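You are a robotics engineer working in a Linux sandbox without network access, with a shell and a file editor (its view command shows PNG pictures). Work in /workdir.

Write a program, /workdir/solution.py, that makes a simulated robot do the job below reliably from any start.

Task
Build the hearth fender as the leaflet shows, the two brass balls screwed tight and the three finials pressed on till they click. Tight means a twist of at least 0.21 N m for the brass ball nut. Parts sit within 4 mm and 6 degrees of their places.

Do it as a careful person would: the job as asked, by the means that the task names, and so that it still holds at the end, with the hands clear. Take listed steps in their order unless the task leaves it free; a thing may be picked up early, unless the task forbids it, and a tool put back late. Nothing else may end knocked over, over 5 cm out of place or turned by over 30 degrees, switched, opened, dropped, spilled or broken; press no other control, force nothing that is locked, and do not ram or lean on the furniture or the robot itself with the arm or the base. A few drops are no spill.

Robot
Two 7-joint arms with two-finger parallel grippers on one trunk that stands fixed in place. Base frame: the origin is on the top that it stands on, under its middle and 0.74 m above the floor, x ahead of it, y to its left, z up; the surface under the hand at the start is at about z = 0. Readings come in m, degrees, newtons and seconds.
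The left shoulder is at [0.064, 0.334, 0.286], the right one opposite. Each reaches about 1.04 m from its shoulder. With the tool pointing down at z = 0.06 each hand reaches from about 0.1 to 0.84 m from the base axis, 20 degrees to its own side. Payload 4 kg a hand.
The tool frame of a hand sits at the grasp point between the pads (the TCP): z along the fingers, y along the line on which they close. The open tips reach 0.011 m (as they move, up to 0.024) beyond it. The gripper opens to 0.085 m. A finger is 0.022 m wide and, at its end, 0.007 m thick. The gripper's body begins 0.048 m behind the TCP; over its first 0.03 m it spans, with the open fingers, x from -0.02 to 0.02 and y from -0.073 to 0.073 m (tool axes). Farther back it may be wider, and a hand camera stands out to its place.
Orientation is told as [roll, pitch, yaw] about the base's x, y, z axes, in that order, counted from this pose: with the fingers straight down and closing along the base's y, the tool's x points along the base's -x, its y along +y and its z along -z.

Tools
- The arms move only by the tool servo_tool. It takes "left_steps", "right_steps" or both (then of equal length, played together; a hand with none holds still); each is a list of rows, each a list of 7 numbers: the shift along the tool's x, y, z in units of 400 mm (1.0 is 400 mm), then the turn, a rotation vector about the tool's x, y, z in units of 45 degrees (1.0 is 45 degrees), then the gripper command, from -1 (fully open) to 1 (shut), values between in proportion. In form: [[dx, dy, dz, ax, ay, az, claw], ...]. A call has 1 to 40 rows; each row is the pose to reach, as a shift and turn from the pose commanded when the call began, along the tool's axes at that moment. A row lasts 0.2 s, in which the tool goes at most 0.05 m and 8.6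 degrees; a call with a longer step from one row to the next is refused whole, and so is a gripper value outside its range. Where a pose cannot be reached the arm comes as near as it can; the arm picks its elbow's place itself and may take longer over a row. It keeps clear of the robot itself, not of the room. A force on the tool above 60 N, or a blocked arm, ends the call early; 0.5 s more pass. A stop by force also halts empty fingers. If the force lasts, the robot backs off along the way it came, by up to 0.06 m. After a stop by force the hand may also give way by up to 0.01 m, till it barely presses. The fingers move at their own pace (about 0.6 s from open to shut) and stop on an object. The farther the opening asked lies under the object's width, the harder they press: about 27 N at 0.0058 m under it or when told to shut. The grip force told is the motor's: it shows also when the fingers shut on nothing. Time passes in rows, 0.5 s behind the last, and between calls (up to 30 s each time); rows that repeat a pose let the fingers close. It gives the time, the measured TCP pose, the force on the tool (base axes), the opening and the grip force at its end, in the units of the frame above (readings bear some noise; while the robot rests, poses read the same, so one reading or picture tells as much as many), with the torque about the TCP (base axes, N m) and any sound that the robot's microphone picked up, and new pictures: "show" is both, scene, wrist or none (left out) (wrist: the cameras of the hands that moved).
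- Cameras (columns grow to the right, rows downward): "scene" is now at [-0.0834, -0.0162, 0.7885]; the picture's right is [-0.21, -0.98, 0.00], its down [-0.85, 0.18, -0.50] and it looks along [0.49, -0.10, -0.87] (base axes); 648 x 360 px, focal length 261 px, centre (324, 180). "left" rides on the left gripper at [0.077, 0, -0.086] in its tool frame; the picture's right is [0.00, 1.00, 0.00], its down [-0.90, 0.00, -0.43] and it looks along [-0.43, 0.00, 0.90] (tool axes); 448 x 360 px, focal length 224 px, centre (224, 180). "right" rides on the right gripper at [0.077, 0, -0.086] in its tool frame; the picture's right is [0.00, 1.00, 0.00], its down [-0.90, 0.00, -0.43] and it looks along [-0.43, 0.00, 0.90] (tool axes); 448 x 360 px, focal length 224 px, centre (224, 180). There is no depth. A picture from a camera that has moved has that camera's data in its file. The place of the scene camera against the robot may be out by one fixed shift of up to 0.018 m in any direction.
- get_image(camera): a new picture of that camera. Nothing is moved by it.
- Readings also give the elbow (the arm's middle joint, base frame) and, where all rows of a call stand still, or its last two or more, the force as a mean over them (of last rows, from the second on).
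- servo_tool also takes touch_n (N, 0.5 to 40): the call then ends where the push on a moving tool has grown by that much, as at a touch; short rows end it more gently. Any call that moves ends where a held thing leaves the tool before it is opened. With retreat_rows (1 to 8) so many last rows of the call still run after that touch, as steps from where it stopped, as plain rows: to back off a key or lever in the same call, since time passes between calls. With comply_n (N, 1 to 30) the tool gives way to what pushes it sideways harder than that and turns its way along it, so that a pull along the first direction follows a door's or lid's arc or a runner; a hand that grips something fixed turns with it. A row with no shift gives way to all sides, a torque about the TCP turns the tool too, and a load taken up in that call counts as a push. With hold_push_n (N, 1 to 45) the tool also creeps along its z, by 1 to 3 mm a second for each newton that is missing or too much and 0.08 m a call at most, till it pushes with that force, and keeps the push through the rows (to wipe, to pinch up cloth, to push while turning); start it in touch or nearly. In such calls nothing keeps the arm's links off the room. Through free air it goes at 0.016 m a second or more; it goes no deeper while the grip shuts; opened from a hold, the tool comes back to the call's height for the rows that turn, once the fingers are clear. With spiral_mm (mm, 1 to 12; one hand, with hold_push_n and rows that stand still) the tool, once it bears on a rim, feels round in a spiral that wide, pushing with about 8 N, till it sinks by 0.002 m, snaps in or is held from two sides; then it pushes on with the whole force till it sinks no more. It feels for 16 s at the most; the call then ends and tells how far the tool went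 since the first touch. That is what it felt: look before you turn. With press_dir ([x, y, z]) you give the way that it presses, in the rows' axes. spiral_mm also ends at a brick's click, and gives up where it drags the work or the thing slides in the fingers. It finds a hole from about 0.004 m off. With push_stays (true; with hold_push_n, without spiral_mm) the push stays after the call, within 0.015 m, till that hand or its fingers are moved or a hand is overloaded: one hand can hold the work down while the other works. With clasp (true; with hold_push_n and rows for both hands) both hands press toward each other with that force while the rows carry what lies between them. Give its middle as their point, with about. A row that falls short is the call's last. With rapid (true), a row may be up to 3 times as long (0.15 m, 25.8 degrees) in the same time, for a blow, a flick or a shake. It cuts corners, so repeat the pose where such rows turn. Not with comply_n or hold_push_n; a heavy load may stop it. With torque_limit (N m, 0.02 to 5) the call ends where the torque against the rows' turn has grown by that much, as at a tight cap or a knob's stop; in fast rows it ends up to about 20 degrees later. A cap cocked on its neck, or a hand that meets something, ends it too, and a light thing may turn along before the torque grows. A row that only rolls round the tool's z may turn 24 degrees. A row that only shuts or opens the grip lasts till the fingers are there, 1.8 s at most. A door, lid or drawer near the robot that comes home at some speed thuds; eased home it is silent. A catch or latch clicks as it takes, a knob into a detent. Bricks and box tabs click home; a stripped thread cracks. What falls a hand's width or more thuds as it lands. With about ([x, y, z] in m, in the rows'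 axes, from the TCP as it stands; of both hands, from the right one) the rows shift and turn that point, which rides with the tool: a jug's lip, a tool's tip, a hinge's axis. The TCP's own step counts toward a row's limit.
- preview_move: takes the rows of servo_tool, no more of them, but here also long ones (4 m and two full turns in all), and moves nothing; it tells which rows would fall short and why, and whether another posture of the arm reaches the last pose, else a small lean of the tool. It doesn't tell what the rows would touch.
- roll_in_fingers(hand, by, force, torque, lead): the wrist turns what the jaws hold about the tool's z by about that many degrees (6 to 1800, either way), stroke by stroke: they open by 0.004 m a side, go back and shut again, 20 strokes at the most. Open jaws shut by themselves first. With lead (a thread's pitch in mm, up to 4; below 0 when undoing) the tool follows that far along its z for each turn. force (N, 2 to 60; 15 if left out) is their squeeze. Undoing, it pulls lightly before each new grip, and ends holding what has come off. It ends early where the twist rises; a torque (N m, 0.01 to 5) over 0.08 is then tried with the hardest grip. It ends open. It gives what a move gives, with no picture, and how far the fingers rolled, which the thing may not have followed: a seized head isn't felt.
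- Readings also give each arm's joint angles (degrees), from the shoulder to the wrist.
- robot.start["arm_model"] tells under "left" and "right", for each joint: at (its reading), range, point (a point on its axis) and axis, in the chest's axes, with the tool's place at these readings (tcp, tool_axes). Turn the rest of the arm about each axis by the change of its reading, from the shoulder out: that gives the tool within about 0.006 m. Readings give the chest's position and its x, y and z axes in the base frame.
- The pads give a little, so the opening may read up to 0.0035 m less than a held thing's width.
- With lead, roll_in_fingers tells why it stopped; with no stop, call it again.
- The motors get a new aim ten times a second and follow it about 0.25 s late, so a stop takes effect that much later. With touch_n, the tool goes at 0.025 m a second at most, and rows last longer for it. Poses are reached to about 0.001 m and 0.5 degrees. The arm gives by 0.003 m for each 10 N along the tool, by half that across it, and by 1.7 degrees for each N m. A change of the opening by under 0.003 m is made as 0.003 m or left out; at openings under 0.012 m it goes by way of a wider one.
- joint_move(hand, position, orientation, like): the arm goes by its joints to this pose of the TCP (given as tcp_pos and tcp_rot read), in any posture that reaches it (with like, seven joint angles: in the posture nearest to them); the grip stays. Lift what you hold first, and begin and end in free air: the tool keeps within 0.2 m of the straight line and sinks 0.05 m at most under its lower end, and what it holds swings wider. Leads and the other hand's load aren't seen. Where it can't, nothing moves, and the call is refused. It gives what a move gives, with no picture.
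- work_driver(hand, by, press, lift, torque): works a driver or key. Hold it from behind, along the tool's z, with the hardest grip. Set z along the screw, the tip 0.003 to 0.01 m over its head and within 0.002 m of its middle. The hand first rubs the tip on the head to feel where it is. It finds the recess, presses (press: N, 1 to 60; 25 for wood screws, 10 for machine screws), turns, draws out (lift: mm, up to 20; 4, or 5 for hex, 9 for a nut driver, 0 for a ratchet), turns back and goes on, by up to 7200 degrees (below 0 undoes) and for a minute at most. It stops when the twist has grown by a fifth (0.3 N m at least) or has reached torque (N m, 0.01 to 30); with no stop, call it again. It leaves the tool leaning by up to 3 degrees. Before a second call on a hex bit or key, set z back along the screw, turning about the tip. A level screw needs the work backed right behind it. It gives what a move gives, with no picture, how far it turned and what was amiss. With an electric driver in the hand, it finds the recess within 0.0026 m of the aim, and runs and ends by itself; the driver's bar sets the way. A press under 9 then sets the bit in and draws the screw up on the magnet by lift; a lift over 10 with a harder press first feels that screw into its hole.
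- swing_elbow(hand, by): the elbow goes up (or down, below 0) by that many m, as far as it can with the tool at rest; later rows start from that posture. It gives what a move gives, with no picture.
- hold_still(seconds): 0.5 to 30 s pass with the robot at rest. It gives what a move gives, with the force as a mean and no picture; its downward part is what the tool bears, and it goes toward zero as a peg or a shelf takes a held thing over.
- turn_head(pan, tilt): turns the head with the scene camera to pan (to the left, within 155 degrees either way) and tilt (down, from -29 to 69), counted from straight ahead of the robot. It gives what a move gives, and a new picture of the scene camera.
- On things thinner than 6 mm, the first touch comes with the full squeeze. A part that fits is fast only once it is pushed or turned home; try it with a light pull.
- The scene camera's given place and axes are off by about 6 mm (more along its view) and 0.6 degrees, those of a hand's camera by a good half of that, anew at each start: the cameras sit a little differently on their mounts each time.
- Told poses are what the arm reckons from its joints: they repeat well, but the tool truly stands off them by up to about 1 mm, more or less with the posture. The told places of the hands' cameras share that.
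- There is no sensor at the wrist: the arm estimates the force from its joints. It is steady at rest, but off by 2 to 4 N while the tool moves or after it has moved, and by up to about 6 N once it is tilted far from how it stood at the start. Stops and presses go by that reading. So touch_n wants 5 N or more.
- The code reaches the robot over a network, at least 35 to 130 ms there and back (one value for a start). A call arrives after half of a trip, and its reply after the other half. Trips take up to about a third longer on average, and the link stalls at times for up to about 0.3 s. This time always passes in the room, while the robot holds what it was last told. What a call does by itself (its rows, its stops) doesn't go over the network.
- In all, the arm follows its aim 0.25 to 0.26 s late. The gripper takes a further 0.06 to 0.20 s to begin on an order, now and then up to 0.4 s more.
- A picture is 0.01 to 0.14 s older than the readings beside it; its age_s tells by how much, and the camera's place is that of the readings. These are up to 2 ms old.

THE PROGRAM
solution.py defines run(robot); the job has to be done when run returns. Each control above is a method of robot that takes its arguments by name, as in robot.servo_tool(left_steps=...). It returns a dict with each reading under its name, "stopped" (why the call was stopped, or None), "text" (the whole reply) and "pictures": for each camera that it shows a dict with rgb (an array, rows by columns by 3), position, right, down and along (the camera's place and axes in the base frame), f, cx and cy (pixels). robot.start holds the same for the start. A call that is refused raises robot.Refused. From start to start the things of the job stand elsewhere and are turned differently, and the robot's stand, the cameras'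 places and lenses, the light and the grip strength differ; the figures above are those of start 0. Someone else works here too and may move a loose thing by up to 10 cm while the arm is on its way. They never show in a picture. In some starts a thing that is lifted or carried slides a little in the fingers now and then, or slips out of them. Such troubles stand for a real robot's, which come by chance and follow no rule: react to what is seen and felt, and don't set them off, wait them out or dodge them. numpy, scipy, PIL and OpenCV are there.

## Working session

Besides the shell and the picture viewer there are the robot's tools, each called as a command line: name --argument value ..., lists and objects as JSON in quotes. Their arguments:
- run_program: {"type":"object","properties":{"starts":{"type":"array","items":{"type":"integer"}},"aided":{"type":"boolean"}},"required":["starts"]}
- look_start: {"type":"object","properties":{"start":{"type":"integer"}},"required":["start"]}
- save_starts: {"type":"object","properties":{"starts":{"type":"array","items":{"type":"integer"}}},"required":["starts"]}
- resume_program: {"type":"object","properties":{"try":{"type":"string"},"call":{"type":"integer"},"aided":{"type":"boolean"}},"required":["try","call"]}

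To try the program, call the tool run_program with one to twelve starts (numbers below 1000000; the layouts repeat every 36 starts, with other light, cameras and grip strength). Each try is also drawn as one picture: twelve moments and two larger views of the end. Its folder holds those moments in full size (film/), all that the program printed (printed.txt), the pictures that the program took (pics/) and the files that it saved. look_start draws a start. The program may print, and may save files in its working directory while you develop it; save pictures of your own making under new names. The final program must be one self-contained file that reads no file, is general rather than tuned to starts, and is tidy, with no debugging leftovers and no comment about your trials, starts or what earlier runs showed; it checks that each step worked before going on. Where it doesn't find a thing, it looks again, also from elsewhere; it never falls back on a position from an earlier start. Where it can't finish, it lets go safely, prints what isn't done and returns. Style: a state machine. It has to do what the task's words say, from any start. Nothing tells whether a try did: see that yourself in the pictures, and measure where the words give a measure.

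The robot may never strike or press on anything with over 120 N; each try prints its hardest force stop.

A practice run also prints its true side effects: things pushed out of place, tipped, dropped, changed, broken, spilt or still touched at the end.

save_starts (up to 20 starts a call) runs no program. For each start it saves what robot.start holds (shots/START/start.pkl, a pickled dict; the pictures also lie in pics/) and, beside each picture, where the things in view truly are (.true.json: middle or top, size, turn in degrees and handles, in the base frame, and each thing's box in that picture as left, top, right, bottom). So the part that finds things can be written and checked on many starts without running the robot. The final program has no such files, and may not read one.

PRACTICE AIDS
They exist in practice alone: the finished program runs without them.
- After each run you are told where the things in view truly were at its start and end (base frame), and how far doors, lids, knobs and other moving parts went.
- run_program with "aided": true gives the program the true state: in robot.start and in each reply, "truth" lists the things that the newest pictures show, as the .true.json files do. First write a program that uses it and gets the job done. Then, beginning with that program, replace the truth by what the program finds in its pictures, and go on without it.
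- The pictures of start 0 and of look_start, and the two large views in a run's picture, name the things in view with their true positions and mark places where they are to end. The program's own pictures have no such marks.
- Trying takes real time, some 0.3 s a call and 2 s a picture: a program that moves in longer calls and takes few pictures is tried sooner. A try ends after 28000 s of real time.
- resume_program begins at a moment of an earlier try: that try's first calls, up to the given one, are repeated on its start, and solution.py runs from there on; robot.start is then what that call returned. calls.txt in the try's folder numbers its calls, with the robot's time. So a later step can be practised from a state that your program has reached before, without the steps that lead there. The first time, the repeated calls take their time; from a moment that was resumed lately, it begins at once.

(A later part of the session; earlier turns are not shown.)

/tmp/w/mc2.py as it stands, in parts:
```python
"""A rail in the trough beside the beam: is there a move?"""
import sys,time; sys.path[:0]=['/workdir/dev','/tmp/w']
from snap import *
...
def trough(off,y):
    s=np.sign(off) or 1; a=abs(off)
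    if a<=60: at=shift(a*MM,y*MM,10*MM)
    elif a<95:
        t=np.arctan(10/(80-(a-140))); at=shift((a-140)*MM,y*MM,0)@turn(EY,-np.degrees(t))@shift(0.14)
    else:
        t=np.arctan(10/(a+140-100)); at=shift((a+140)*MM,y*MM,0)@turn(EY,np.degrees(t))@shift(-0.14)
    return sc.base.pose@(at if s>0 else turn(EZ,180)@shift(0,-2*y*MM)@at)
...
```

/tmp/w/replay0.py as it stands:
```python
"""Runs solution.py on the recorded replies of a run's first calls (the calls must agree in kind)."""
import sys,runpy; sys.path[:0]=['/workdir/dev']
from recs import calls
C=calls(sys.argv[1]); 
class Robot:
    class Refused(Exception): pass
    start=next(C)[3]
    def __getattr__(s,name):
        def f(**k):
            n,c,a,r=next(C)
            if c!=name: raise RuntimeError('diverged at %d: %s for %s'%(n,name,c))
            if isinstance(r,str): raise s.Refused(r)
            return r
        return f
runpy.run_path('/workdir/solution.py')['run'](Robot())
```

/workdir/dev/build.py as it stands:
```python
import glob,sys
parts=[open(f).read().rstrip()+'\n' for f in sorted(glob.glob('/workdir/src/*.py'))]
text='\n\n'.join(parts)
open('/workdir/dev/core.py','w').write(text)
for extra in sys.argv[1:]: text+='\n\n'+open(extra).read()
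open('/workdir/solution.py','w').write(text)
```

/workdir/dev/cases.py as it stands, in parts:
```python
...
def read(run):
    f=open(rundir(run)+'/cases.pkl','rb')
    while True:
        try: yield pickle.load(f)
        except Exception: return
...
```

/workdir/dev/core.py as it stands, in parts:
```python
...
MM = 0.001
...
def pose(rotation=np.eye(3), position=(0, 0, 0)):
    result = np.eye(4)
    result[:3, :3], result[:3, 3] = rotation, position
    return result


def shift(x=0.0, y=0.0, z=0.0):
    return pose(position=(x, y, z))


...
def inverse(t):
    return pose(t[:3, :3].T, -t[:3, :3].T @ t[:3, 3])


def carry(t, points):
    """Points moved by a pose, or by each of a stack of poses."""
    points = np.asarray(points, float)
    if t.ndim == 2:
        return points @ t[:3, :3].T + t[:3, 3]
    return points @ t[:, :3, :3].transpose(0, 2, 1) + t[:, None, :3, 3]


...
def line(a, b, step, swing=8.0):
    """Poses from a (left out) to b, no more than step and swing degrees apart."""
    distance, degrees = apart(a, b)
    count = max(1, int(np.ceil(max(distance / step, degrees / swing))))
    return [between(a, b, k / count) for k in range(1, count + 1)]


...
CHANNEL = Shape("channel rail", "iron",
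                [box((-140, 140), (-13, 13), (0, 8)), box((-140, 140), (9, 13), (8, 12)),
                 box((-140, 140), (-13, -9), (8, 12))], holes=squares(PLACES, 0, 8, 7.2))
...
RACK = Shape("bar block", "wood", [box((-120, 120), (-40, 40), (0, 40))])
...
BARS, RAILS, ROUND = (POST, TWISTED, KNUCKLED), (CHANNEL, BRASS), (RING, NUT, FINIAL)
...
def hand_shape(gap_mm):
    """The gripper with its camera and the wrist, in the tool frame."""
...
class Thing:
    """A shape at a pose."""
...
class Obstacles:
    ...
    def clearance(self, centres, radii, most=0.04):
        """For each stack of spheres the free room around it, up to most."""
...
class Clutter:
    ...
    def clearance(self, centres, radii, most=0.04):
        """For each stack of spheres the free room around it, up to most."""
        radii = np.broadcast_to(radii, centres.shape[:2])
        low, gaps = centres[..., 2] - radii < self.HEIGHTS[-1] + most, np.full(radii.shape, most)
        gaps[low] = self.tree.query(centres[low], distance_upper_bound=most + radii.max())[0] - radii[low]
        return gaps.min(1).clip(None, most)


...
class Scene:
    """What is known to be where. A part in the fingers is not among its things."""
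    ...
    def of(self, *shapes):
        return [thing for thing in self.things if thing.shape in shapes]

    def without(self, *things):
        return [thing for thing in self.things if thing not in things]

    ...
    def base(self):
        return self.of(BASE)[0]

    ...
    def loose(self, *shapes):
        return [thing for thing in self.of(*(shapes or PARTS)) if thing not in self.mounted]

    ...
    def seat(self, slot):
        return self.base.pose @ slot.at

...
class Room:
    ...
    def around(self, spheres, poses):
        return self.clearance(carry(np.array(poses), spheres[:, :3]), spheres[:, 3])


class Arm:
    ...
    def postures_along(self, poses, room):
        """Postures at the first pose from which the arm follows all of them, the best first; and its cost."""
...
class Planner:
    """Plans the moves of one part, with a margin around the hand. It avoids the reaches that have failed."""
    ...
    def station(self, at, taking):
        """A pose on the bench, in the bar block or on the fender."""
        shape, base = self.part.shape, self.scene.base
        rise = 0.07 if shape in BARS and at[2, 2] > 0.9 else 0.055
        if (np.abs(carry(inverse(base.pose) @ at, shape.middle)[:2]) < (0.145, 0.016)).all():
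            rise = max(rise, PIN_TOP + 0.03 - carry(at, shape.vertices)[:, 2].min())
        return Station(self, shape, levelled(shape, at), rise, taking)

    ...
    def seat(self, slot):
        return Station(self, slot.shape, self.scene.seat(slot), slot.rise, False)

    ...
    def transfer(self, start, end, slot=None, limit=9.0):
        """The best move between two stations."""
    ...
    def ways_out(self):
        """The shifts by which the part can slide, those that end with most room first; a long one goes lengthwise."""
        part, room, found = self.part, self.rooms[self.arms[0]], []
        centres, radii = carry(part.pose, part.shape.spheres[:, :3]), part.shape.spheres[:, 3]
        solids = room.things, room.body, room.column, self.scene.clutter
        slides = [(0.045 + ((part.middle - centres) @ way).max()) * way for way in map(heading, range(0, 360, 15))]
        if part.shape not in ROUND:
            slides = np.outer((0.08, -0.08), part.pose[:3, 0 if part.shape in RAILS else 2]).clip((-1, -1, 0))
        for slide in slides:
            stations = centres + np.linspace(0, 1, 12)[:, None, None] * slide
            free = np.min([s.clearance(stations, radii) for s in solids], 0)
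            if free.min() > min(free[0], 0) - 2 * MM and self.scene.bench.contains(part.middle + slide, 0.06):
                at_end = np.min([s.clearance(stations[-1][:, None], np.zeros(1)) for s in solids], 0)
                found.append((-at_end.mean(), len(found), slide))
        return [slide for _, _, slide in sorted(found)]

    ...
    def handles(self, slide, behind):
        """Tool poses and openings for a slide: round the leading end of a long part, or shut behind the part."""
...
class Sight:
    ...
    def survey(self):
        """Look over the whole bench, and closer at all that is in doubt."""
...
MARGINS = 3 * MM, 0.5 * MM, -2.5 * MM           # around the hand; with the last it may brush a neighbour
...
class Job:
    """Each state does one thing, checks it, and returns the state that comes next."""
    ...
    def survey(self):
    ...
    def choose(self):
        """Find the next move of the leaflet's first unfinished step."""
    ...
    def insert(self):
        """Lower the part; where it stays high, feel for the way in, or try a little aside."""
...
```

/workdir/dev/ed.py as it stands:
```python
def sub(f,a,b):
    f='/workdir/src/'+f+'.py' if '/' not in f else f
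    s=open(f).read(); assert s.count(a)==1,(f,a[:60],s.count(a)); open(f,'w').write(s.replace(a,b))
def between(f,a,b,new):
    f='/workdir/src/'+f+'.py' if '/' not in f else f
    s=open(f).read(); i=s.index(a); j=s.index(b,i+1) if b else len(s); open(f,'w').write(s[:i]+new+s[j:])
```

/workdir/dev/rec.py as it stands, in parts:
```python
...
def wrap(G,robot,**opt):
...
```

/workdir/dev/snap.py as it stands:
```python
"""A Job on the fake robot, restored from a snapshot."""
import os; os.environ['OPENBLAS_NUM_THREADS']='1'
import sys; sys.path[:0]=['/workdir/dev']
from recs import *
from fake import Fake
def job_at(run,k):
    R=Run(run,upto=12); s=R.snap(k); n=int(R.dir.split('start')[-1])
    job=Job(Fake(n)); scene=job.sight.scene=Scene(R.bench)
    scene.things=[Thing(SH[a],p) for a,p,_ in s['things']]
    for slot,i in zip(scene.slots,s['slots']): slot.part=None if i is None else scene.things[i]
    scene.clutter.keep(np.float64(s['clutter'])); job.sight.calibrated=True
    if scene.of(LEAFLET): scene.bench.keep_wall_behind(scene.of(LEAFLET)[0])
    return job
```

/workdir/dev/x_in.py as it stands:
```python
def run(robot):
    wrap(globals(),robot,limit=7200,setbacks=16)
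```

```bash
cd /workdir; python3 - <<'E'
import sys; sys.path.insert(0,'/workdir/dev')
from ed import *
sub('f_plans','''            slides = np.outer((0.08, -0.08), part.pose[:3, 0 if part.shape in RAILS else 2]).clip((-1, -1, 0))''',
'''            length = part.pose[:3, 0 if part.shape in RAILS else 2]
            slides = np.outer((0.08, -0.08, 0.04, -0.04), length).clip((-1, -1, 0))''')
E
python3 dev/build.py dev/rec.py dev/x_in.py; cat > /tmp/w/mc3.py <<'E'
exec(open('/tmp/w/mc2.py').read().split('for y in map')[0])
real=part.pose
for t in sc.things: print(t.shape.name,carry(inverse(sc.base.pose),t.middle))
for at in (real,trough(-65,33),trough(-40,-33)):
  part.pose=at
  P=Planner(sc,job.arms,part,[],MARGINS[1]); print('--')
  for slide in P.ways_out():
    print('slide',sc.base.pose[:3,:3].T@slide)
    for tool,op in P.handles(slide,lambda a:[]):
        poses = [tool @ shift(z=-0.05), tool, shift(*slide) @ tool, shift(*slide) @ tool @ shift(z=-0.05)]
        way = poses[:1] + [p for a, b in zip(poses, poses[1:]) for p in line(a, b, 0.017)]
        hs=hand_shape(40).spheres; c=carry(np.array(way),hs[:,:3])
        print('  ',carry(inverse(sc.base.pose),tool[:3,3]),[all(map(a.chain.spans,poses)) for a in job.arms],[round(P.rooms[a].around(hs,way).min()*1000,1) for a in job.arms],'things %.1f clutter %.1f'%(P.rooms[job.arms[0]].things.clearance(c,hs[:,3]).min()*1000,sc.clutter.clearance(c,hs[:,3]).min()*1000),[len(a.postures_along(way[::3]+way[-1:],P.rooms[a])[0]) for a in job.arms])
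E
timeout 100 python3 /tmp/w/mc3.py 027_start248 "channel rail"
```

```text
rel [[-0.997  0.013 -0.081  0.066]
 [-0.014 -1.     0.019 -0.034]
 [-0.08   0.02   0.997  0.011]
 [ 0.     0.     0.     1.   ]] [0.374 0.079 0.023]
fender base [ 0.    -0.     0.023]
leaflet [-0.01   0.267  0.132]
leaflet [-0.887  0.179  0.132]
bar block [-0.286 -0.043  0.02 ]
ring block [ 0.322 -0.073  0.008]
brass rail [-0.037  0.122  0.004]
brass ball nut [0.246 0.09  0.017]
brass ball nut [ 0.355 -0.195  0.017]
forged ring [0.349 0.217 0.023]
forged ring [0.254 0.002 0.023]
forged ring [0.267 0.237 0.023]
forged ring [0.36  0.    0.023]
bud finial [0.344 0.115 0.011]
bud finial [0.511 0.046 0.011]
bud finial [0.179 0.124 0.012]
collared post [-0.12   0.     0.114]
collared post [ 0.12  -0.     0.114]
knuckled bar [ 0.    -0.     0.115]
twisted bar [-0.06  -0.     0.115]
twisted bar [0.06  0.    0.115]
channel rail [ 0.066 -0.034  0.017]
--
slide [0.04  0.001 0.003]
   [ 0.19  -0.032  0.047] [True, True] [np.float64(3.6), np.float64(3.6)] things 3.6 clutter 17.4 [22, 18]
   [ 0.19  -0.032  0.047] [True, True] [np.float64(-17.9), np.float64(-17.9)] things -17.9 clutter 17.4 [16, 20]
   [ 0.198 -0.032  0.046] [True, True] [np.float64(2.1), np.float64(2.1)] things 2.1 clutter 20.0 [21, 0]
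   [ 0.198 -0.032  0.046] [True, True] [np.float64(2.1), np.float64(2.1)] things 2.1 clutter 20.0 [16, 0]
   [ 0.204 -0.032  0.041] [False, True] [np.float64(-5.0), np.float64(-5.0)] things -5.0 clutter 23.6 [0, 0]
   [ 0.204 -0.032  0.041] [False, True] [np.float64(-5.0), np.float64(-5.0)] things -5.0 clutter 23.6 [0, 0]
--
slide [-0.08   0.     0.005]
   [-0.189  0.033  0.043] [True, False] [np.float64(-6.3), np.float64(-6.3)] things -6.3 clutter 40.0 [25, 0]
   [-0.189  0.033  0.043] [True, False] [np.float64(-18.3), np.float64(-18.3)] things -18.3 clutter 40.0 [23, 0]
   [-0.197  0.033  0.041] [True, False] [np.float64(-6.0), np.float64(-6.0)] things -6.0 clutter 35.3 [21, 0]
   [-0.197  0.033  0.041] [True, False] [np.float64(-6.0), np.float64(-6.0)] things -6.0 clutter 40.0 [15, 0]
   [-0.203  0.033  0.037] [True, False] [np.float64(-17.1), np.float64(-17.1)] things -5.6 clutter -17.1 [18, 0]
   [-0.203  0.033  0.037] [True, False] [np.float64(-5.6), np.float64(-5.6)] things -5.6 clutter 18.1 [15, 0]
slide [-0.04   0.     0.003]
   [-0.189  0.033  0.043] [True, False] [np.float64(-6.3), np.float64(-6.3)] things -6.3 clutter 40.0 [25, 0]
   [-0.189  0.033  0.043] [True, False] [np.float64(-18.3), np.float64(-18.3)] things -18.3 clutter 40.0 [25, 0]
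   [-0.197  0.033  0.041] [True, False] [np.float64(-6.0), np.float64(-6.0)] things -6.0 clutter 40.0 [22, 0]
   [-0.197  0.033  0.041] [True, False] [np.float64(-6.0), np.float64(-6.0)] things -6.0 clutter 40.0 [16, 0]
   [-0.203  0.033  0.037] [True, False] [np.float64(-5.6), np.float64(-5.6)] things -5.6 clutter 8.7 [18, 0]
   [-0.203  0.033  0.037] [True, False] [np.float64(-5.6), np.float64(-5.6)] things -5.6 clutter 40.0 [15, 0]
--
slide [ 0.08 -0.    0.  ]
   [ 0.085 -0.033  0.036] [True, True] [np.float64(-15.0), np.float64(-15.0)] things -15.0 clutter -2.7 [19, 19]
   [ 0.085 -0.033  0.036] [True, True] [np.float64(-20.7), np.float64(-20.7)] things -20.7 clutter -2.7 [15, 20]
   [ 0.093 -0.033  0.034] [True, True] [np.float64(-17.6), np.float64(-17.6)] things -17.6 clutter -0.7 [19, 20]
   [ 0.093 -0.033  0.034] [True, True] [np.float64(-18.2), np.float64(-18.2)] things -18.2 clutter -0.7 [11, 20]
   [ 0.099 -0.033  0.03 ] [True, True] [np.float64(-15.0), np.float64(-15.0)] things -15.0 clutter -2.2 [0, 0]
   [ 0.099 -0.033  0.03 ] [True, True] [np.float64(-15.0), np.float64(-15.0)] things -15.0 clutter -2.2 [0, 0]
slide [ 0.04 -0.    0.  ]
   [ 0.085 -0.033  0.036] [True, True] [np.float64(-19.0), np.float64(-19.0)] things -19.0 clutter 14.5 [20, 19]
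   [ 0.085 -0.033  0.036] [True, True] [np.float64(-20.7), np.float64(-20.7)] things -20.7 clutter 14.5 [16, 21]
   [ 0.093 -0.033  0.034] [True, True] [np.float64(-17.6), np.float64(-17.6)] things -17.6 clutter 13.1 [19, 21]
   [ 0.093 -0.033  0.034] [True, True] [np.float64(-18.0), np.float64(-18.0)] things -18.0 clutter 13.1 [13, 21]
   [ 0.099 -0.033  0.03 ] [True, True] [np.float64(-15.0), np.float64(-15.0)] things -15.0 clutter 5.2 [15, 0]
   [ 0.099 -0.033  0.03 ] [True, True] [np.float64(-15.0), np.float64(-15.0)] things -15.0 clutter 5.2 [13, 0]
```

```bash
cd /workdir; cat dev/x_corner.py; ls runs/027_start248/snap*; cat src/g_sight.py | sed -n 1,265p
```

```text
def run(robot):
    def make(robot):
        job=Job(robot); choose=job.choose; st=dict(stage=0,done=[],plant=['beam','corner','rack'],planted=[],phantoms=[])
        loose,missing=Scene.loose,Scene.missing
        Scene.missing=lambda s,shape:missing(s,shape)+sum(t.shape is shape for t in st['phantoms'] if t in s.things)
        Scene.loose=lambda s,*sh:[t for t in loose(s,*sh) if all(np.linalg.norm(t.middle-p)>0.02 for p in st['done'])]
        def goals(kind,shape):
            sc=job.scene; rest=rests(shape)[0]; rest=shift(*-carry(rest,shape.middle)*(1,1,0))@rest
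            near=np.sign(carry(inverse(sc.base.pose),np.array([0,0,0]))[1])
            if kind=='beam': return [sc.base.pose@shift(x,near*0.031,0)@turn(EZ,a)@rest for x in (0,0.02) for a in (0,180)]
            if kind=='corner': return [sc.base.pose@shift(s*0.066,near*0.039,0.009)@turn(EZ,a)@rest for s in (1,-1) for a in (90,270)]
            r=sc.of(RACK)[0].pose
            return [r@shift(x,s*0.0535,0)@turn(EZ,a)@rest for s in (1,-1) for x in (0,0.05) for a in (0,180)]
        def choose2():
            sc=job.scene
            if st['stage']==0:
                for slot in sc.slots:
                    if slot.step<8: slot.part=Thing(slot.shape,sc.seat(slot)); st['phantoms'].append(slot.part)
                st['stage']=1
            if st['stage']==1:
                if not job.studied.issuperset(sc.loose(FINIAL)): return job.study
                while st['plant']:
                    kind=st['plant'].pop(0)
                    for part in sc.loose(FINIAL):
                        if any(np.linalg.norm(part.middle-p)<0.04 for p in st['planted']): continue
                        P=Planner(sc,job.arms,part,[],0.5*MM)
                        for g in goals(kind,FINIAL):
                            m=P.transfer(P.start,P.station(g,False),None,14)
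                            if m:
                                LOG('PLANT',kind,'askew',m.hold.is_askew,round(m.hold.width*1000),np.round(g[:3,3],3)); st['planted'].append(carry(g,FINIAL.middle)); job.move=m
                                return job.approach
                    LOG('PLANT none',kind)
                sc.things+=st['phantoms']; st['stage']=2
            while True:
                if not sc.loose(FINIAL): LOG('ALL RETRIEVED',len(st['done'])); return None
                r=choose()
                if r==job.approach and job.move.slot:
                    LOG('RETRIEVED',np.round(job.move.part.middle,3)); st['done'].append(job.move.part.middle); job.detours=0; job.failed=[]; continue
                if r==job.approach: LOG('ASKEW',job.move.hold.is_askew,round(job.move.hold.width*1000),'rel',np.round(carry(inverse(sc.base.pose),job.move.part.middle),3))
                if r==job.survey: return None
                return r
        job.choose=choose2; survey=job.survey
        job.survey=lambda:survey() if st['stage']==0 else None
        return job
    wrap(globals(),robot,make=make,limit=2700,setbacks=6)
runs/027_start248/snap_0069.pkl
runs/027_start248/snap_0105.pkl
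runs/027_start248/snap_0137.pkl
runs/027_start248/snap_0165.pkl
runs/027_start248/snap_0187.pkl
runs/027_start248/snap_0220.pkl
runs/027_start248/snap_0252.pkl
runs/027_start248/snap_0286.pkl
runs/027_start248/snap_0307.pkl
runs/027_start248/snap_0354.pkl
runs/027_start248/snap_0393.pkl
runs/027_start248/snap_0438.pkl
runs/027_start248/snap_0480.pkl
# ----------------------------------------------------------------------------- looking

SKYLINE = Thing(Shape("all that may stand on the bench", None, [box((-1000, 1500), (-1500, 1500), (0, 265))]), np.eye(4))
SURVEY_HEIGHT, NEAR = 0.44, 0.25


class Sight:
    """Takes the cameras where they are needed, and keeps the scene up to date by their pictures."""

    def __init__(self, link, arms):
        self.link, self.arms, self.scene = link, arms, None
        self.out, self.sweeps, self.calibrated = set(arms), 0, False

    def room(self, arm, high, other_posture=PARKED):
        """An arm that is above all things and is to end there stays above them; any other minds each of them."""
        above = Room(arm, [SKYLINE], self.scene, other_posture)
        is_above = min(above.around(group, [arm.tool])[0] for group in arm.spheres()) > 0
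        if high and (is_above or not (self.scene and self.scene.things)):
            return above
        return Room(arm, self.scene.things, self.scene, other_posture)

    def park(self, arm):
        if arm in self.out:
            if not arm.travel([PARKED], self.room(arm, True, arm.other.q), (WIDE, NARROW, TIGHT)):
                raise Setback(f"the {arm.side} arm finds no way up")
            self.out.discard(arm)

    def go(self, arm, postures, high=False):
        """Move one arm, with the other one parked. Tells whether there was a way."""
        self.park(arm.other)
        self.out.add(arm)
        return arm.travel(postures, self.room(arm, high))

    def picture(self, arm):
        data = self.link.ask("get_image", camera=arm.side)["pictures"][arm.side]
        robot = arm.in_own_picture() + arm.other.body(arm.other.q) + [MAST]
        return Picture(data, arm.camera, robot, self.scene.bench)

    def find_bench(self):
        camera, pictures = Camera(), []
        robot = [MAST] + [part for arm in self.arms for part in arm.body(arm.q)]
        for pan in (-35, 25):
            pictures.append(Picture(self.link.call("turn_head", pan=pan, tilt=58)["pictures"]["scene"], camera, robot))
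            camera.learn(pictures[-1])
        self.scene = Scene(Bench(pictures))

    def views(self, arms, target, count, distance=NEAR, high=False, taken=(), across=None, dip=65):
        """Pictures of a point from different sides, or from above all things; the arm that is out goes first."""
        things, pictures = [SKYLINE] if high else self.scene.things, []
        for _ in range(count):
            poses = [picture.pose for picture in (*taken, *pictures)]
            options = [(cost + 2 * (arm not in self.out), k, arm, q) for arm in arms for k, (cost, q) in enumerate(
                viewpoints(arm, Room(arm, things, self.scene), target, distance, poses, high, across, dip))]
            for _, _, arm, q in sorted(options, key=lambda option: option[0])[:6]:
                arm.set_fingers(FULL_GAP)
                if self.go(arm, [q], high):
                    pictures.append(self.picture(arm))
                    break
        return pictures

    def sweep(self):
        """Pictures of all of the bench that is in reach; each sweep takes them from other places."""
        bench, pictures = self.scene.bench, []
        offset = 0.618 * self.sweeps % 1
        rows = np.linspace(bench.low[1] + 0.2, bench.high[1] - 0.2, 3) + 0.1 * ((offset + 0.5) % 1 - 0.5)
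        columns = np.arange(bench.low[0] + 0.15 - 0.12 * offset, bench.high[0] - 0.05, 0.25)
        points = [np.array([u, v]) @ bench.axes for k, u in enumerate(columns) for v in rows[::(-1) ** k]]
        points = [p for p in points if p[0] > -0.02 and np.hypot(p[0] - 0.1, p[1] * 1.15) < 0.93]
        self.sweeps += 1
        for arm in sorted(self.arms, key=lambda arm: arm not in self.out):
            for point in (p for p in points if (p[1] > 0) == (arm.side == "left")):
                for picture in self.views([arm], point, 1, SURVEY_HEIGHT, high=True):
                    arm.camera.learn(picture)
                    pictures.append(picture)
        return pictures

    def calibrate(self, pictures, near):
        """Learn how the hands' cameras sit, from views of the base."""
        base, chosen = self.scene.base, []
        for arm in sorted(self.arms, key=lambda arm: arm not in self.out):
            views = best_views(base, [p for p in pictures if p.camera is arm.camera], 4)
            views = [p for p in views if p.shows(p.project(carry(base.pose, BASE.vertices))).mean() > 0.7]
            fresh = (self.views([arm], base.middle, 4) if near
                     else self.views([arm], base.middle, 2 - len(views), SURVEY_HEIGHT, True, views))
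            for picture in fresh:
                arm.camera.learn(picture)
            pictures += fresh
            chosen += views + fresh
        adjust([base], chosen, ON_BENCH, (5 if near else 12) * MM, self.scene.without(base),
               cameras=[arm.camera for arm in self.arms])
        for picture in pictures:
            picture.develop()
        self.scene.put_fender(base.pose)
        self.calibrated = near

    def look_at_rack(self, pictures):
        """Add views across the block while a bar is still to be set, and see which bars stand in it."""
        scene = self.scene
        for rack in scene.of(RACK) if scene.loose(*BARS) or any(map(scene.missing, BARS)) else ():
            pictures += self.views(self.arms, rack.middle + 0.08 * EZ, 2, 0.33, high=True, across=rack.pose[:3, 1])
            scene.read_rack(pictures)

    def survey(self):
        """Look over the whole bench, and closer at all that is in doubt."""
        scene, pictures = self.scene, self.sweep()
        if scene.of(BASE):
            self.find_fender(pictures)
            scene.review(pictures)
        else:
            scene.search([BASE], pictures)
            if not scene.of(BASE):
                return
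            self.calibrate(pictures, near=False)
        if not scene.has_leaflet:
            scene.search_leaflets(pictures)
        scene.search(FIXTURES, pictures)
        self.look_at_rack(pictures)
        if not self.calibrated:
            if self.sweeps < 2 and not (scene.has_leaflet and scene.loose(*BARS)):
                return      # the hands go no lower till the tall things are known
            scene.clutter = Clutter(pictures, scene.things)
            self.calibrate(pictures, near=True)
            scene.review(pictures)
            scene.read_rack(pictures)
        if scene.mounted:
            scene.search_slots(pictures)
        scene.search([*FIXTURES, *PARTS], pictures)
        scene.clutter = Clutter(pictures, scene.things)
        inspected = []
        for _ in range(3):
            fresh = [part for part in scene.loose() if part not in inspected and scene.in_doubt(part)]
            if inspected and not fresh:
                break
            for part in fresh:
                pictures += self.views(self.arms, part.middle, 3 if part.shape in BARS else 2)
            scene.review(pictures)
            scene.search(PARTS, pictures)
            inspected += fresh + [scene.base]
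        self.make_do(pictures)
        scene.clutter = Clutter(pictures, scene.things)

    def make_do(self, pictures):
        """Where the part that comes next is nowhere plain to see, settle on the likeliest one after a closer look."""
        scene, shape = self.scene, self.scene.next_slots[0].shape
        for _ in range(2):
            if not scene.loose(shape):
                scene.search([shape], pictures, least=SURE / 3)
                for part in scene.loose(shape):
                    views = self.views(self.arms, part.middle, 3)
                    pictures += views
                    if examine(part, views, scene.things) < SURE / 2:
                        scene.dismiss(part)

    def look_around(self, place):
        """Bring the scene up to date around a place."""
        scene, place = self.scene, place * (1, 1, 0)
        at_fender = scene.base.shape.distance(carry(inverse(scene.base.pose), place[None] + 0.03 * EZ))[0] < 0.06
        pictures = self.views(self.arms, place + (0.1 if at_fender else 0.02) * EZ, 3, 0.33)
        if not pictures:
            return
        self.find_fender(pictures)
        scene.review(pictures)
        scene.search([RACK, RING_BLOCK], pictures, place - 0.25, place + 0.25)
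        if any(np.linalg.norm(rack.middle - place) < 0.22 for rack in scene.of(RACK)):
            self.look_at_rack(pictures)
        if at_fender:
            scene.search_slots(pictures)
            self.check_rings(pictures)
        scene.search(PARTS, pictures, place - 0.25, place + 0.25)
        scene.clutter.carve(pictures)
        scene.clutter.leave_out(scene.things)

    def check_rings(self, pictures):
        """Give up the rings that have fallen out, and with them the brass rail, as long as no nut holds that."""
        scene = self.scene
        rings = [slot for slot in scene.slots if slot.shape is RING and slot.part]
        for slot in () if any(part.shape is NUT for part in scene.mounted) else rings:
            if not (fills(slot.part, pictures, scene.without(slot.part), 0) or self.check_slot(slot)):
                next(slot for slot in scene.slots if slot.shape is BRASS).part = None

    def find_fender(self, pictures):
        """Follow the base if it has been moved."""
        scene = self.scene
        base, before = scene.base, scene.base.pose
        views = best_views(base, pictures, 4)
        if agreement(base, views, scene.things)[1] < 0.7:
            return
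        if examine(base, views, scene.things) < SURE:
            others = scene.without(base, *scene.mounted)
            field = Field("iron", pictures, others, scene.bench, base.middle - 0.2, base.middle + 0.2)
            found = max([base] + discover(BASE, 1, field, pictures, others, scene.doubt, 0), key=lambda t: t.score)
            base.pose = found.pose if found.score > SURE / 2 else before
        scene.put_fender(base.pose @ turn(EZ, 180 * (base.pose[:3, 0] @ before[:3, 0] < 0)))

    def check_slot(self, slot):
        """Look at a slot from several sides, and give up its part if that does not sit in it."""
        scene, part = self.scene, slot.part
        pictures = self.views(self.arms, part.middle, 3, dip=50)
        if pictures:
            self.find_fender(pictures)
        if not pictures or scene.sits(slot, pictures, benefit=20):
            return True
        slot.part, part.shape = None, kind_of(part, pictures, scene.without(part))
        if examine(part, pictures, scene.things) < SURE / 2:
            scene.things.remove(part)
        return False

    def watch_part(self, part, picture):
        """Fit a part that is about to be taken. Tells whether it, or the block that it stands in, is still there."""
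        scene = self.scene
        racks = scene.of(RACK) if scene.stands_in_rack(part) else []
        for thing in (part, *racks):
            fit, others = Thing(thing.shape, thing.pose), scene.without(thing)
            play = freedom(4, 4, 0.3, 0.4, 0.4, 2) if racks else freedom(8, 8, 0.3, 0.2, 0.2, 8)
            adjust([fit], [picture], play, 4 * MM, others)
            if (np.linalg.norm(fit.middle - thing.middle) < (4 if racks else 6.5) * MM
                    and apart(fit.pose, thing.pose)[1] < 7 and likeness(fit, [picture], others)[0] > 0.5):
                if thing is part:       # a finial is seen here at a grazing angle, and has been studied before
                    part.pose = between(part.pose, fit.pose, 0.4 if part.shape is FINIAL else 1)
                return True
        return False

    def step_aside(self, arm):
        """Shift the hand to where its camera sees the part in the fingers against the bare bench."""
        scene, load, room = self.scene, arm.load, Room(arm, self.scene.things, self.scene)
        alike = Obstacles([thing for thing in scene.things if thing.shape.tone == load.shape.tone])
        corners, options = carry(load.pose, scattered(load.shape.vertices, 30)), []
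        for distance, azimuth in [(0, 0), *itertools.product((0.05, 0.1), range(0, 360, 45))]:
            tool = shift(*distance * heading(azimuth)) @ arm.tool
            eye = carry(tool, CAMERA_MOUNT[:3, 3])
            rays = carry(tool, corners) - eye
            ground = eye + rays * eye[2] / np.maximum(-rays[:, 2:], 1e-3)
            blind = alike.hides(eye, ground, 0.012).any(0) | ~scene.bench.contains(ground)
            blind |= scene.clutter.clearance(ground[:, None], 0.0) < 0.015
            options.append((blind.mean() + 1.5 * distance, len(options), tool))
        for _, k, tool in sorted(options):
            way = line(arm.tool, tool, 0.02)
            q, reached = arm.chain.follow(arm.q[None], tool)
            if k == 0 or (room.around(np.vstack(arm.spheres()), way).min() > 0.01 and reached[0]
                          and arm.link_clearance(q, room)[0] > 0.012 and arm.can_glide(tool)):
                return k and arm.glide(tool, rest=1)

    def watch_load(self, arm):
        """Fit the pose of the part in the fingers, which may have slid."""
        self.step_aside(arm)
        self.fit_load(arm, self.picture(arm))

    def fit_load(self, arm, picture):
        held, tool = arm.held, arm.tool
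        adjust([held], [picture], freedom(0.3, 0.6, 0.3, 0.4, 0.2, 0.5), 2 * MM, self.scene.things, tool)
        arm.load.pose = inverse(tool) @ held.pose
        if held.shape is CHANNEL:
            arm.load.pose[1, 3] = 0     # the pads centre it; it hides the fender, which would show the camera's error

    def watch_fender(self, arm, picture, guides):
        """Fit the fender by the parts that guide the one in the fingers. Tells whether it is still there."""
        scene = self.scene
        base, start, others = scene.base.pose, guides[0].pose, scene.without(*guides) + [arm.held]
        adjust(guides, [picture], freedom(3, 3, 0.3, 0.2, 0.2, 1.5), 3 * MM, others)
        edges = support(guides, picture, others)
        is_borne_out = edges > min(0.3 + 0.06 * apart(start, guides[0].pose)[0] / MM, 0.7)
        scene.put_fender(guides[0].pose @ inverse(start) @ base if is_borne_out else base)
        others = scene.without(scene.base) + [arm.held]
        sums = [pixel_sums(Thing(shape, scene.base.pose), picture, others) for shape in (BASE, FEET)]
        return edges > 0.62 or all(pixels < 150 or filled > 0.55 * pixels for filled, pixels, _, _ in sums)
```

```bash
cd /workdir; cat > dev/x_trough.py <<'E'
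def run(robot):
    def make(robot):
        job=Job(robot); choose=job.choose; st=dict(stage=0,plant=[0.068,0.0],phantoms=[])
        missing=Scene.missing
        Scene.missing=lambda s,shape:missing(s,shape)+sum(t.shape is shape for t in st['phantoms'] if t in s.things)
        def choose2():
            sc=job.scene
            if st['stage']==0:
                for slot in sc.slots:
                    if slot.step<4: slot.part=Thing(slot.shape,sc.seat(slot)); st['phantoms'].append(slot.part)
                st['stage']=1
            if st['stage']==1:
                if not st['plant']: return None
                off=st['plant'].pop(0); part=sc.loose(CHANNEL)[0]
                sc.things=sc.without(*st['phantoms'])
                near=np.sign(carry(inverse(sc.base.pose),np.array([0,0,0]))[1]); away=-np.sign(carry(inverse(sc.base.pose),sc.of(RACK)[0].middle)[0])
                P=Planner(sc,job.arms,part,[],0.5*MM)
                m=P.transfer(P.start,P.station(sc.base.pose@shift(away*off,near*0.034,0.052),False),None,14)
                LOG('PLANT',off,bool(m))
                if not m: return None
                job.move=m; st['stage']=2
                return job.approach
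            if st['stage']==2:
                sc.things+=st['phantoms']; st['stage']=3; job.detours=0
            for t in sc.loose(CHANNEL): LOG('RAIL',np.round(carry(inverse(sc.base.pose),t.middle),3),np.round(t.pose[:3,2],2))
            r=choose()
            if r==job.approach and job.move.part.shape is CHANNEL:
                LOG('RETRIEVED'); st['stage']=1; job.detours=0; job.failed=[]; return job.choose
            if r==job.survey: return None
            return r
        job.choose=choose2; survey=job.survey
        job.survey=lambda:survey() if st['stage']==0 else None
        return job
    wrap(globals(),robot,make=make,limit=1100,setbacks=4)
E
python3 dev/build.py dev/rec.py dev/x_trough.py; rm -rf runs/*/pics; cd /tmp/w/t && timeout 25 python3 /tmp/w/replay0.py 024_start218 2>&1 | tail -3; tail -3 log.txt | cut -c1-200
```

```text
  #46 pic left
  #47 joint l t98 [0.3841, -0.1169, 0.4147] [-0.2, -23.7, -89.9] F [-0.7, 0.8, 0.6] g 0.0851  
  #48 pic left
```

run_program --starts '[248,241]' --aided true

```text
start 248: the program ran to its end; ended at 558 s after 216 calls; force stops 0; side effects: none; picture: runs/030_start248/film.png
truly, at the start (base frame, m): fender base middle [0.375, 0.081, 0.023], turned -96.0 degrees; collared post middle [0.36, 0.418, 0.106], turned -90.0 degrees; twisted bar middle [0.36, 0.466, 0.106], turned -90.0 degrees; knuckled bar middle [0.424, 0.446, 0.013], turned -169.0 degrees; twisted bar middle [0.36, 0.322, 0.106], turned -90.0 degrees; collared post middle [0.36, 0.37, 0.106], turned -90.0 degrees; channel rail middle [0.159, 0.192, 0.006], turned 95.0 degrees; brass rail middle [0.5, 0.106, 0.004], turned 85.0 degrees; forged ring middle [0.584, -0.211, 0.023], turned -46.0 degrees; forged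 ring middle [0.556, -0.29, 0.023], turned -129.0 degrees; forged ring middle [0.339, -0.28, 0.023], turned -35.0 degrees; forged ring middle [0.352, -0.174, 0.023], turned 11.0 degrees; brass ball nut middle [0.145, -0.255, 0.018], turned -56.0 degrees; bud finial middle [0.455, -0.275, 0.012], turned 111.0 degrees; bud finial middle [0.369, -0.434, 0.012], turned 41.0 degrees; bud finial middle [0.48, -0.111, 0.012], turned 160.0 degrees
truly, at the end (base frame, m): fender base middle [0.374, 0.081, 0.023], turned -96.0 degrees; collared post middle [0.36, 0.418, 0.106], turned -90.0 degrees; twisted bar middle [0.36, 0.466, 0.106], turned -90.0 degrees; knuckled bar middle [0.424, 0.446, 0.013], turned -169.0 degrees; twisted bar middle [0.36, 0.322, 0.106], turned -90.0 degrees; collared post middle [0.36, 0.37, 0.106], turned -90.0 degrees; channel rail middle [0.33, -0.058, 0.015], turned 85.0 degrees; brass rail middle [0.5, 0.106, 0.004], turned 85.0 degrees; forged ring middle [0.584, -0.211, 0.023], turned -46.0 degrees; forged ring middle [0.556, -0.29, 0.023], turned -129.0 degrees; forged ring middle [0.339, -0.28, 0.023], turned -35.0 degrees; forged ring middle [0.201, 0.0, 0.023], turned 90.0 degrees; brass ball nut middle [0.145, -0.255, 0.018], turned -56.0 degrees; bud finial middle [0.455, -0.275, 0.012], turned 111.0 degrees; bud finial middle [0.369, -0.434, 0.012], turned 41.0 degrees; bud finial middle [0.48, -0.111, 0.012], turned 160.0 degrees
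placed 5 setbacks 0 cpu 118 real 727 calls 216 mem 399

start 241: the program ran to its end; ended at 429 s after 161 calls; force stops 0; side effects: none; picture: runs/030_start241/film.png
truly, at the start (base frame, m): fender base middle [0.342, -0.029, 0.023], turned 91.0 degrees; collared post middle [0.379, 0.327, 0.106], turned -85.0 degrees; twisted bar middle [0.375, 0.375, 0.106], turned -85.0 degrees; knuckled bar middle [0.526, 0.274, 0.013], turned -137.0 degrees; twisted bar middle [0.387, 0.231, 0.106], turned -85.0 degrees; collared post middle [0.383, 0.279, 0.106], turned -85.0 degrees; channel rail middle [0.115, 0.025, 0.006], turned 74.0 degrees; brass rail middle [0.497, -0.02, 0.004], turned -90.0 degrees; forged ring middle [0.433, -0.102, 0.023], turned -175.0 degrees; forged ring middle [0.478, -0.257, 0.023], turned -90.0 degrees; forged ring middle [0.133, -0.245, 0.023], turned -34.0 degrees; forged ring middle [0.356, -0.448, 0.023], turned -9.0 degrees; brass ball nut middle [0.235, -0.075, 0.018], turned -166.0 degrees; bud finial middle [0.42, -0.232, 0.012], turned 129.0 degrees; bud finial middle [0.155, -0.363, 0.012], turned 52.0 degrees; bud finial middle [0.433, -0.322, 0.012], turned 39.0 degrees
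truly, at the end (base frame, m): fender base middle [0.342, -0.029, 0.023], turned 91.0 degrees; collared post middle [0.379, 0.327, 0.106], turned -85.0 degrees; twisted bar middle [0.375, 0.375, 0.106], turned -85.0 degrees; knuckled bar middle [0.526, 0.274, 0.013], turned -137.0 degrees; twisted bar middle [0.387, 0.231, 0.106], turned -85.0 degrees; collared post middle [0.383, 0.279, 0.106], turned -85.0 degrees; channel rail middle [0.307, 0.121, 0.015], turned 91.0 degrees; brass rail middle [0.497, -0.02, 0.004], turned -90.0 degrees; forged ring middle [0.433, -0.102, 0.023], turned -175.0 degrees; forged ring middle [0.478, -0.257, 0.023], turned -90.0 degrees; forged ring middle [0.133, -0.245, 0.023], turned -34.0 degrees; forged ring middle [0.356, -0.448, 0.023], turned -9.0 degrees; brass ball nut middle [0.235, -0.075, 0.018], turned -166.0 degrees; bud finial middle [0.42, -0.232, 0.012], turned 129.0 degrees; bud finial middle [0.155, -0.363, 0.012], turned 52.0 degrees; bud finial middle [0.433, -0.322, 0.012], turned 39.0 degrees
placed 5 setbacks 1 cpu 85 real 542 calls 161 mem 394
```

```bash
cd /workdir; for r in runs/030_*; do echo $r; grep -n "PLANT\|RAIL\|RETRIEVED\|SETBACK\|Trace\|== shove\|Error" $r/log.txt | cut -c1-200; sed -n '/^== shove/,/^== look_again/p' $r/log.txt | cut -c1-200 | head -40; done
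```

```text
runs/030_start241
90:PLANT 0.068 True
103:!! SETBACK the fingers met something at the channel rail
140:RAIL [0.    0.197 0.006] [-0. -0.  1.]
143:RETRIEVED
144:PLANT 0.0 True
208:RAIL [-0.003  0.032  0.02 ] [-0.09  0.    1.  ]
210:== shove cpu 67 real 402
250:RAIL [0.071 0.031 0.018] [ 0.02 -0.08  1.  ]
252:== shove cpu 74 real 463
298:RAIL [0.151 0.03  0.016] [-0.03  0.07  1.  ]
301:RETRIEVED
== shove cpu 67 real 402
  #121 servo l t322 [0.3661, -0.0003, 0.3288] [-0.1, -18.6, -150.2] F [-1.4, 2.0, 0.1] g 0.0  
  #122 joint l t328 [0.3704, -0.0635, 0.7421] [-53.4, 30.3, 70.1] F [-0.4, 0.9, 0.8] g 0.0  
  #123 joint l t334 [0.2341, -0.1121, 0.1541] [44.8, -1.1, -88.8] F [0.7, -0.4, 0.5] g 0.0  
  #124 joint l t335 [0.2638, -0.187, 0.0742] [44.8, -1.1, -88.8] F [0.5, 0.4, 0.9] g 0.0  
  #125 servo l t336 [0.2626, -0.1866, 0.0743] [45.3, -1.2, -89.3] F [-0.3, 0.4, 0.5] g 0.0  
  #127 servo l t339 [0.2989, -0.1856, 0.0387] [45.0, -0.5, -89.1] F [-0.6, -0.1, 0.3] g 0.0 {'touch_n': 10} 
  #128 servo l t344 [0.2952, -0.1071, 0.0384] [44.9, -1.1, -88.7] F [-0.2, -0.9, 0.3] g 0.0 {'touch_n': 10} 
  #129 servo l t346 [0.2602, -0.1068, 0.0739] [44.9, -1.2, -88.7] F [0.4, -0.2, -0.7] g 0.0 {'touch_n': 15} 
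== look_again cpu 68 real 438
== shove cpu 74 real 463
  #138 servo l t370 [0.3629, 0.0806, 0.3284] [-0.2, -18.5, -150.1] F [0.1, 1.6, 0.3] g 0.0401  
  #139 joint l t373 [0.2898, 0.1623, 0.2726] [-5.5, -6.3, -115.9] F [0.9, 0.6, 0.4] g 0.0401  
  #140 joint l t376 [0.2409, 0.2109, 0.1783] [-0.2, -0.1, -89.1] F [0.2, -0.7, 0.1] g 0.0401  
  #141 joint l t377 [0.3079, 0.1666, 0.0979] [-0.2, 0.0, -89.2] F [-1.2, 0.4, 2.0] g 0.0401  
  #142 servo l t378 [0.3072, 0.1665, 0.0991] [0.3, -0.1, -89.2] F [0.4, 0.9, 1.4] g 0.0401  
  #144 servo l t382 [0.3076, 0.1665, 0.0476] [-0.3, 0.0, -89.2] F [0.1, 0.5, 1.3] g 0.0401 {'touch_n': 10} 
  #145 servo l t383 [0.3077, 0.1665, 0.0478] [-0.2, 0.0, -89.2] F [0.0, 0.4, 1.5] g 0.026  
  #146 servo l t388 [0.3054, 0.2457, 0.0544] [0.2, -0.3, -89.2] F [0.5, -2.1, -0.5] g 0.026 {'touch_n': 10} 
  #147 servo l t389 [0.3054, 0.2455, 0.0544] [0.2, 0.3, -89.2] F [0.0, -0.7, 0.1] g 0.0395  
  #148 servo l t392 [0.3057, 0.2458, 0.1049] [0.2, 0.2, -89.2] F [-1.0, 0.3, -1.9] g 0.0395 {'touch_n': 15} 
== look_again cpu 75 real 494
runs/030_start248
95:PLANT 0.068 True
161:RAIL [ 0.068 -0.034  0.02 ] [0.12 0.07 0.99]
163:== shove cpu 72 real 376
205:RAIL [ 0.109 -0.034  0.02 ] [ 0.02 -0.07  1.  ]
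242:RAIL [ 0.109 -0.034  0.02 ] [ 0.02 -0.07  1.  ]
245:RETRIEVED
246:PLANT 0.0 True
307:RAIL [ 0.003 -0.031  0.021] [ 0.06 -0.01  1.  ]
309:== shove cpu 98 real 590
348:RAIL [ 0.063 -0.03   0.02 ] [0.04 0.07 1.  ]
350:== shove cpu 110 real 655
392:RAIL [ 0.144 -0.031  0.018] [ 0.03 -0.07  1.  ]
395:RETRIEVED
== shove cpu 72 real 376
  #108 servo l t290 [0.4314, 0.2493, 0.8533] [-34.1, 76.4, 146.0] F [0.2, 2.4, -1.0] g 0.0396  
  #109 joint r t293 [0.4586, -0.0439, 0.5378] [28.8, 19.3, -101.7] F [1.0, -0.1, -0.4] g 0.0852  
  #110 joint r t296 [0.431, -0.2492, 0.8527] [32.9, 76.7, -146.9] F [0.6, -0.4, -0.1] g 0.0852  
  #111 joint l t300 [0.3203, -0.1085, 0.1993] [-0.2, -0.3, 84.2] F [1.1, -0.4, -0.5] g 0.0396  
  #112 joint l t302 [0.3208, -0.1085, 0.0996] [0.3, 0.1, 84.2] F [-0.5, 0.6, 2.4] g 0.0396  
  #113 servo l t303 [0.3209, -0.1083, 0.0997] [-0.2, 0.0, 84.7] F [-2.6, -0.3, 0.0] g 0.0396  
  #115 servo l t306 [0.3207, -0.1078, 0.0499] [-0.2, -0.1, 84.2] F [-0.5, 0.7, 1.7] g 0.0396 {'touch_n': 10} 
  #116 servo l t307 [0.3208, -0.1078, 0.0499] [-0.2, 0.0, 84.1] F [-0.2, 0.7, 1.8] g 0.0261  
  #117 servo l t310 [0.317, -0.1478, 0.0529] [0.1, -0.1, 84.3] F [0.1, 2.1, -0.6] g 0.0261 {'touch_n': 10} 
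  #118 servo l t311 [0.3165, -0.1479, 0.0526] [0.0, -0.2, 84.7] F [1.1, 0.3, -0.6] g 0.0396  
  #119 servo l t313 [0.3165, -0.1479, 0.1033] [0.0, -0.2, 84.7] F [0.7, 0.1, -2.1] g 0.0396 {'touch_n': 15} 
== look_again cpu 73 real 411
== shove cpu 98 real 590
  #180 servo r t454 [0.2842, -0.0207, 0.3039] [0.1, -33.4, 60.1] F [0.7, -0.4, 0.1] g 0.0  
  #181 joint r t458 [0.2905, 0.1593, 0.1742] [2.3, -24.0, -5.7] F [0.6, 0.4, 1.9] g 0.0  
  #182 joint r t460 [0.3251, 0.2314, 0.0937] [2.2, -24.0, -5.7] F [0.4, -1.7, 0.3] g 0.0  
  #183 servo r t461 [0.3248, 0.2327, 0.0948] [3.0, -24.4, -6.5] F [0.3, -1.5, 0.0] g 0.0  
  #185 servo r t464 [0.3451, 0.2302, 0.0492] [2.2, -24.0, -5.9] F [0.0, -0.9, 1.4] g 0.0 {'touch_n': 10} 
  #186 servo r t468 [0.3382, 0.1531, 0.0494] [2.3, -24.0, -5.9] F [-0.6, -0.7, -0.6] g 0.0 {'touch_n': 10} 
  #187 servo r t471 [0.3172, 0.153, 0.0946] [2.3, -24.0, -5.9] F [1.1, 0.1, -1.5] g 0.0 {'touch_n': 15} 
== look_again cpu 99 real 621
== shove cpu 110 real 655
  #196 servo l t503 [0.4311, 0.2491, 0.8528] [-32.1, 76.5, 147.6] F [-0.3, 1.5, -1.0] g 0.0396  
  #197 joint r t506 [0.5086, -0.0935, 0.5746] [12.2, 30.1, -131.3] F [0.0, -0.7, -0.4] g 0.0849  
  #198 joint r t509 [0.4314, -0.2496, 0.8535] [32.2, 76.4, -147.8] F [1.0, -0.2, 0.3] g 0.0849  
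  #199 joint l t511 [0.5721, 0.0339, 0.4838] [-9.3, 28.0, 132.0] F [-1.8, 0.1, 0.9] g 0.0396  
  #200 joint l t514 [0.3234, -0.1307, 0.0931] [-0.1, -24.1, 84.9] F [2.4, -0.7, -0.9] g 0.0396  
  #201 servo l t515 [0.3237, -0.1319, 0.0944] [0.1, -24.5, 84.9] F [0.1, 2.2, -0.4] g 0.0396  
  #203 servo l t518 [0.3258, -0.1105, 0.0479] [0.0, -24.2, 85.0] F [-0.2, 1.4, 1.0] g 0.0396 {'touch_n': 10} 
  #204 servo l t519 [0.3257, -0.1107, 0.0487] [0.0, -24.1, 85.2] F [-1.2, 0.2, 0.4] g 0.0261  
  #205 servo l t524 [0.3185, -0.1897, 0.0536] [0.0, -24.3, 85.2] F [-0.1, 3.4, -2.2] g 0.0261 {'touch_n': 10} 
  #206 servo l t525 [0.3186, -0.1898, 0.0537] [0.0, -24.3, 85.2] F [0.1, 2.8, -0.1] g 0.0396  
  #207 servo l t528 [0.3174, -0.2096, 0.0996] [0.0, -24.3, 85.1] F [-0.7, 0.7, -1.6] g 0.0396 {'touch_n': 15} 
== look_again cpu 110 real 692
```

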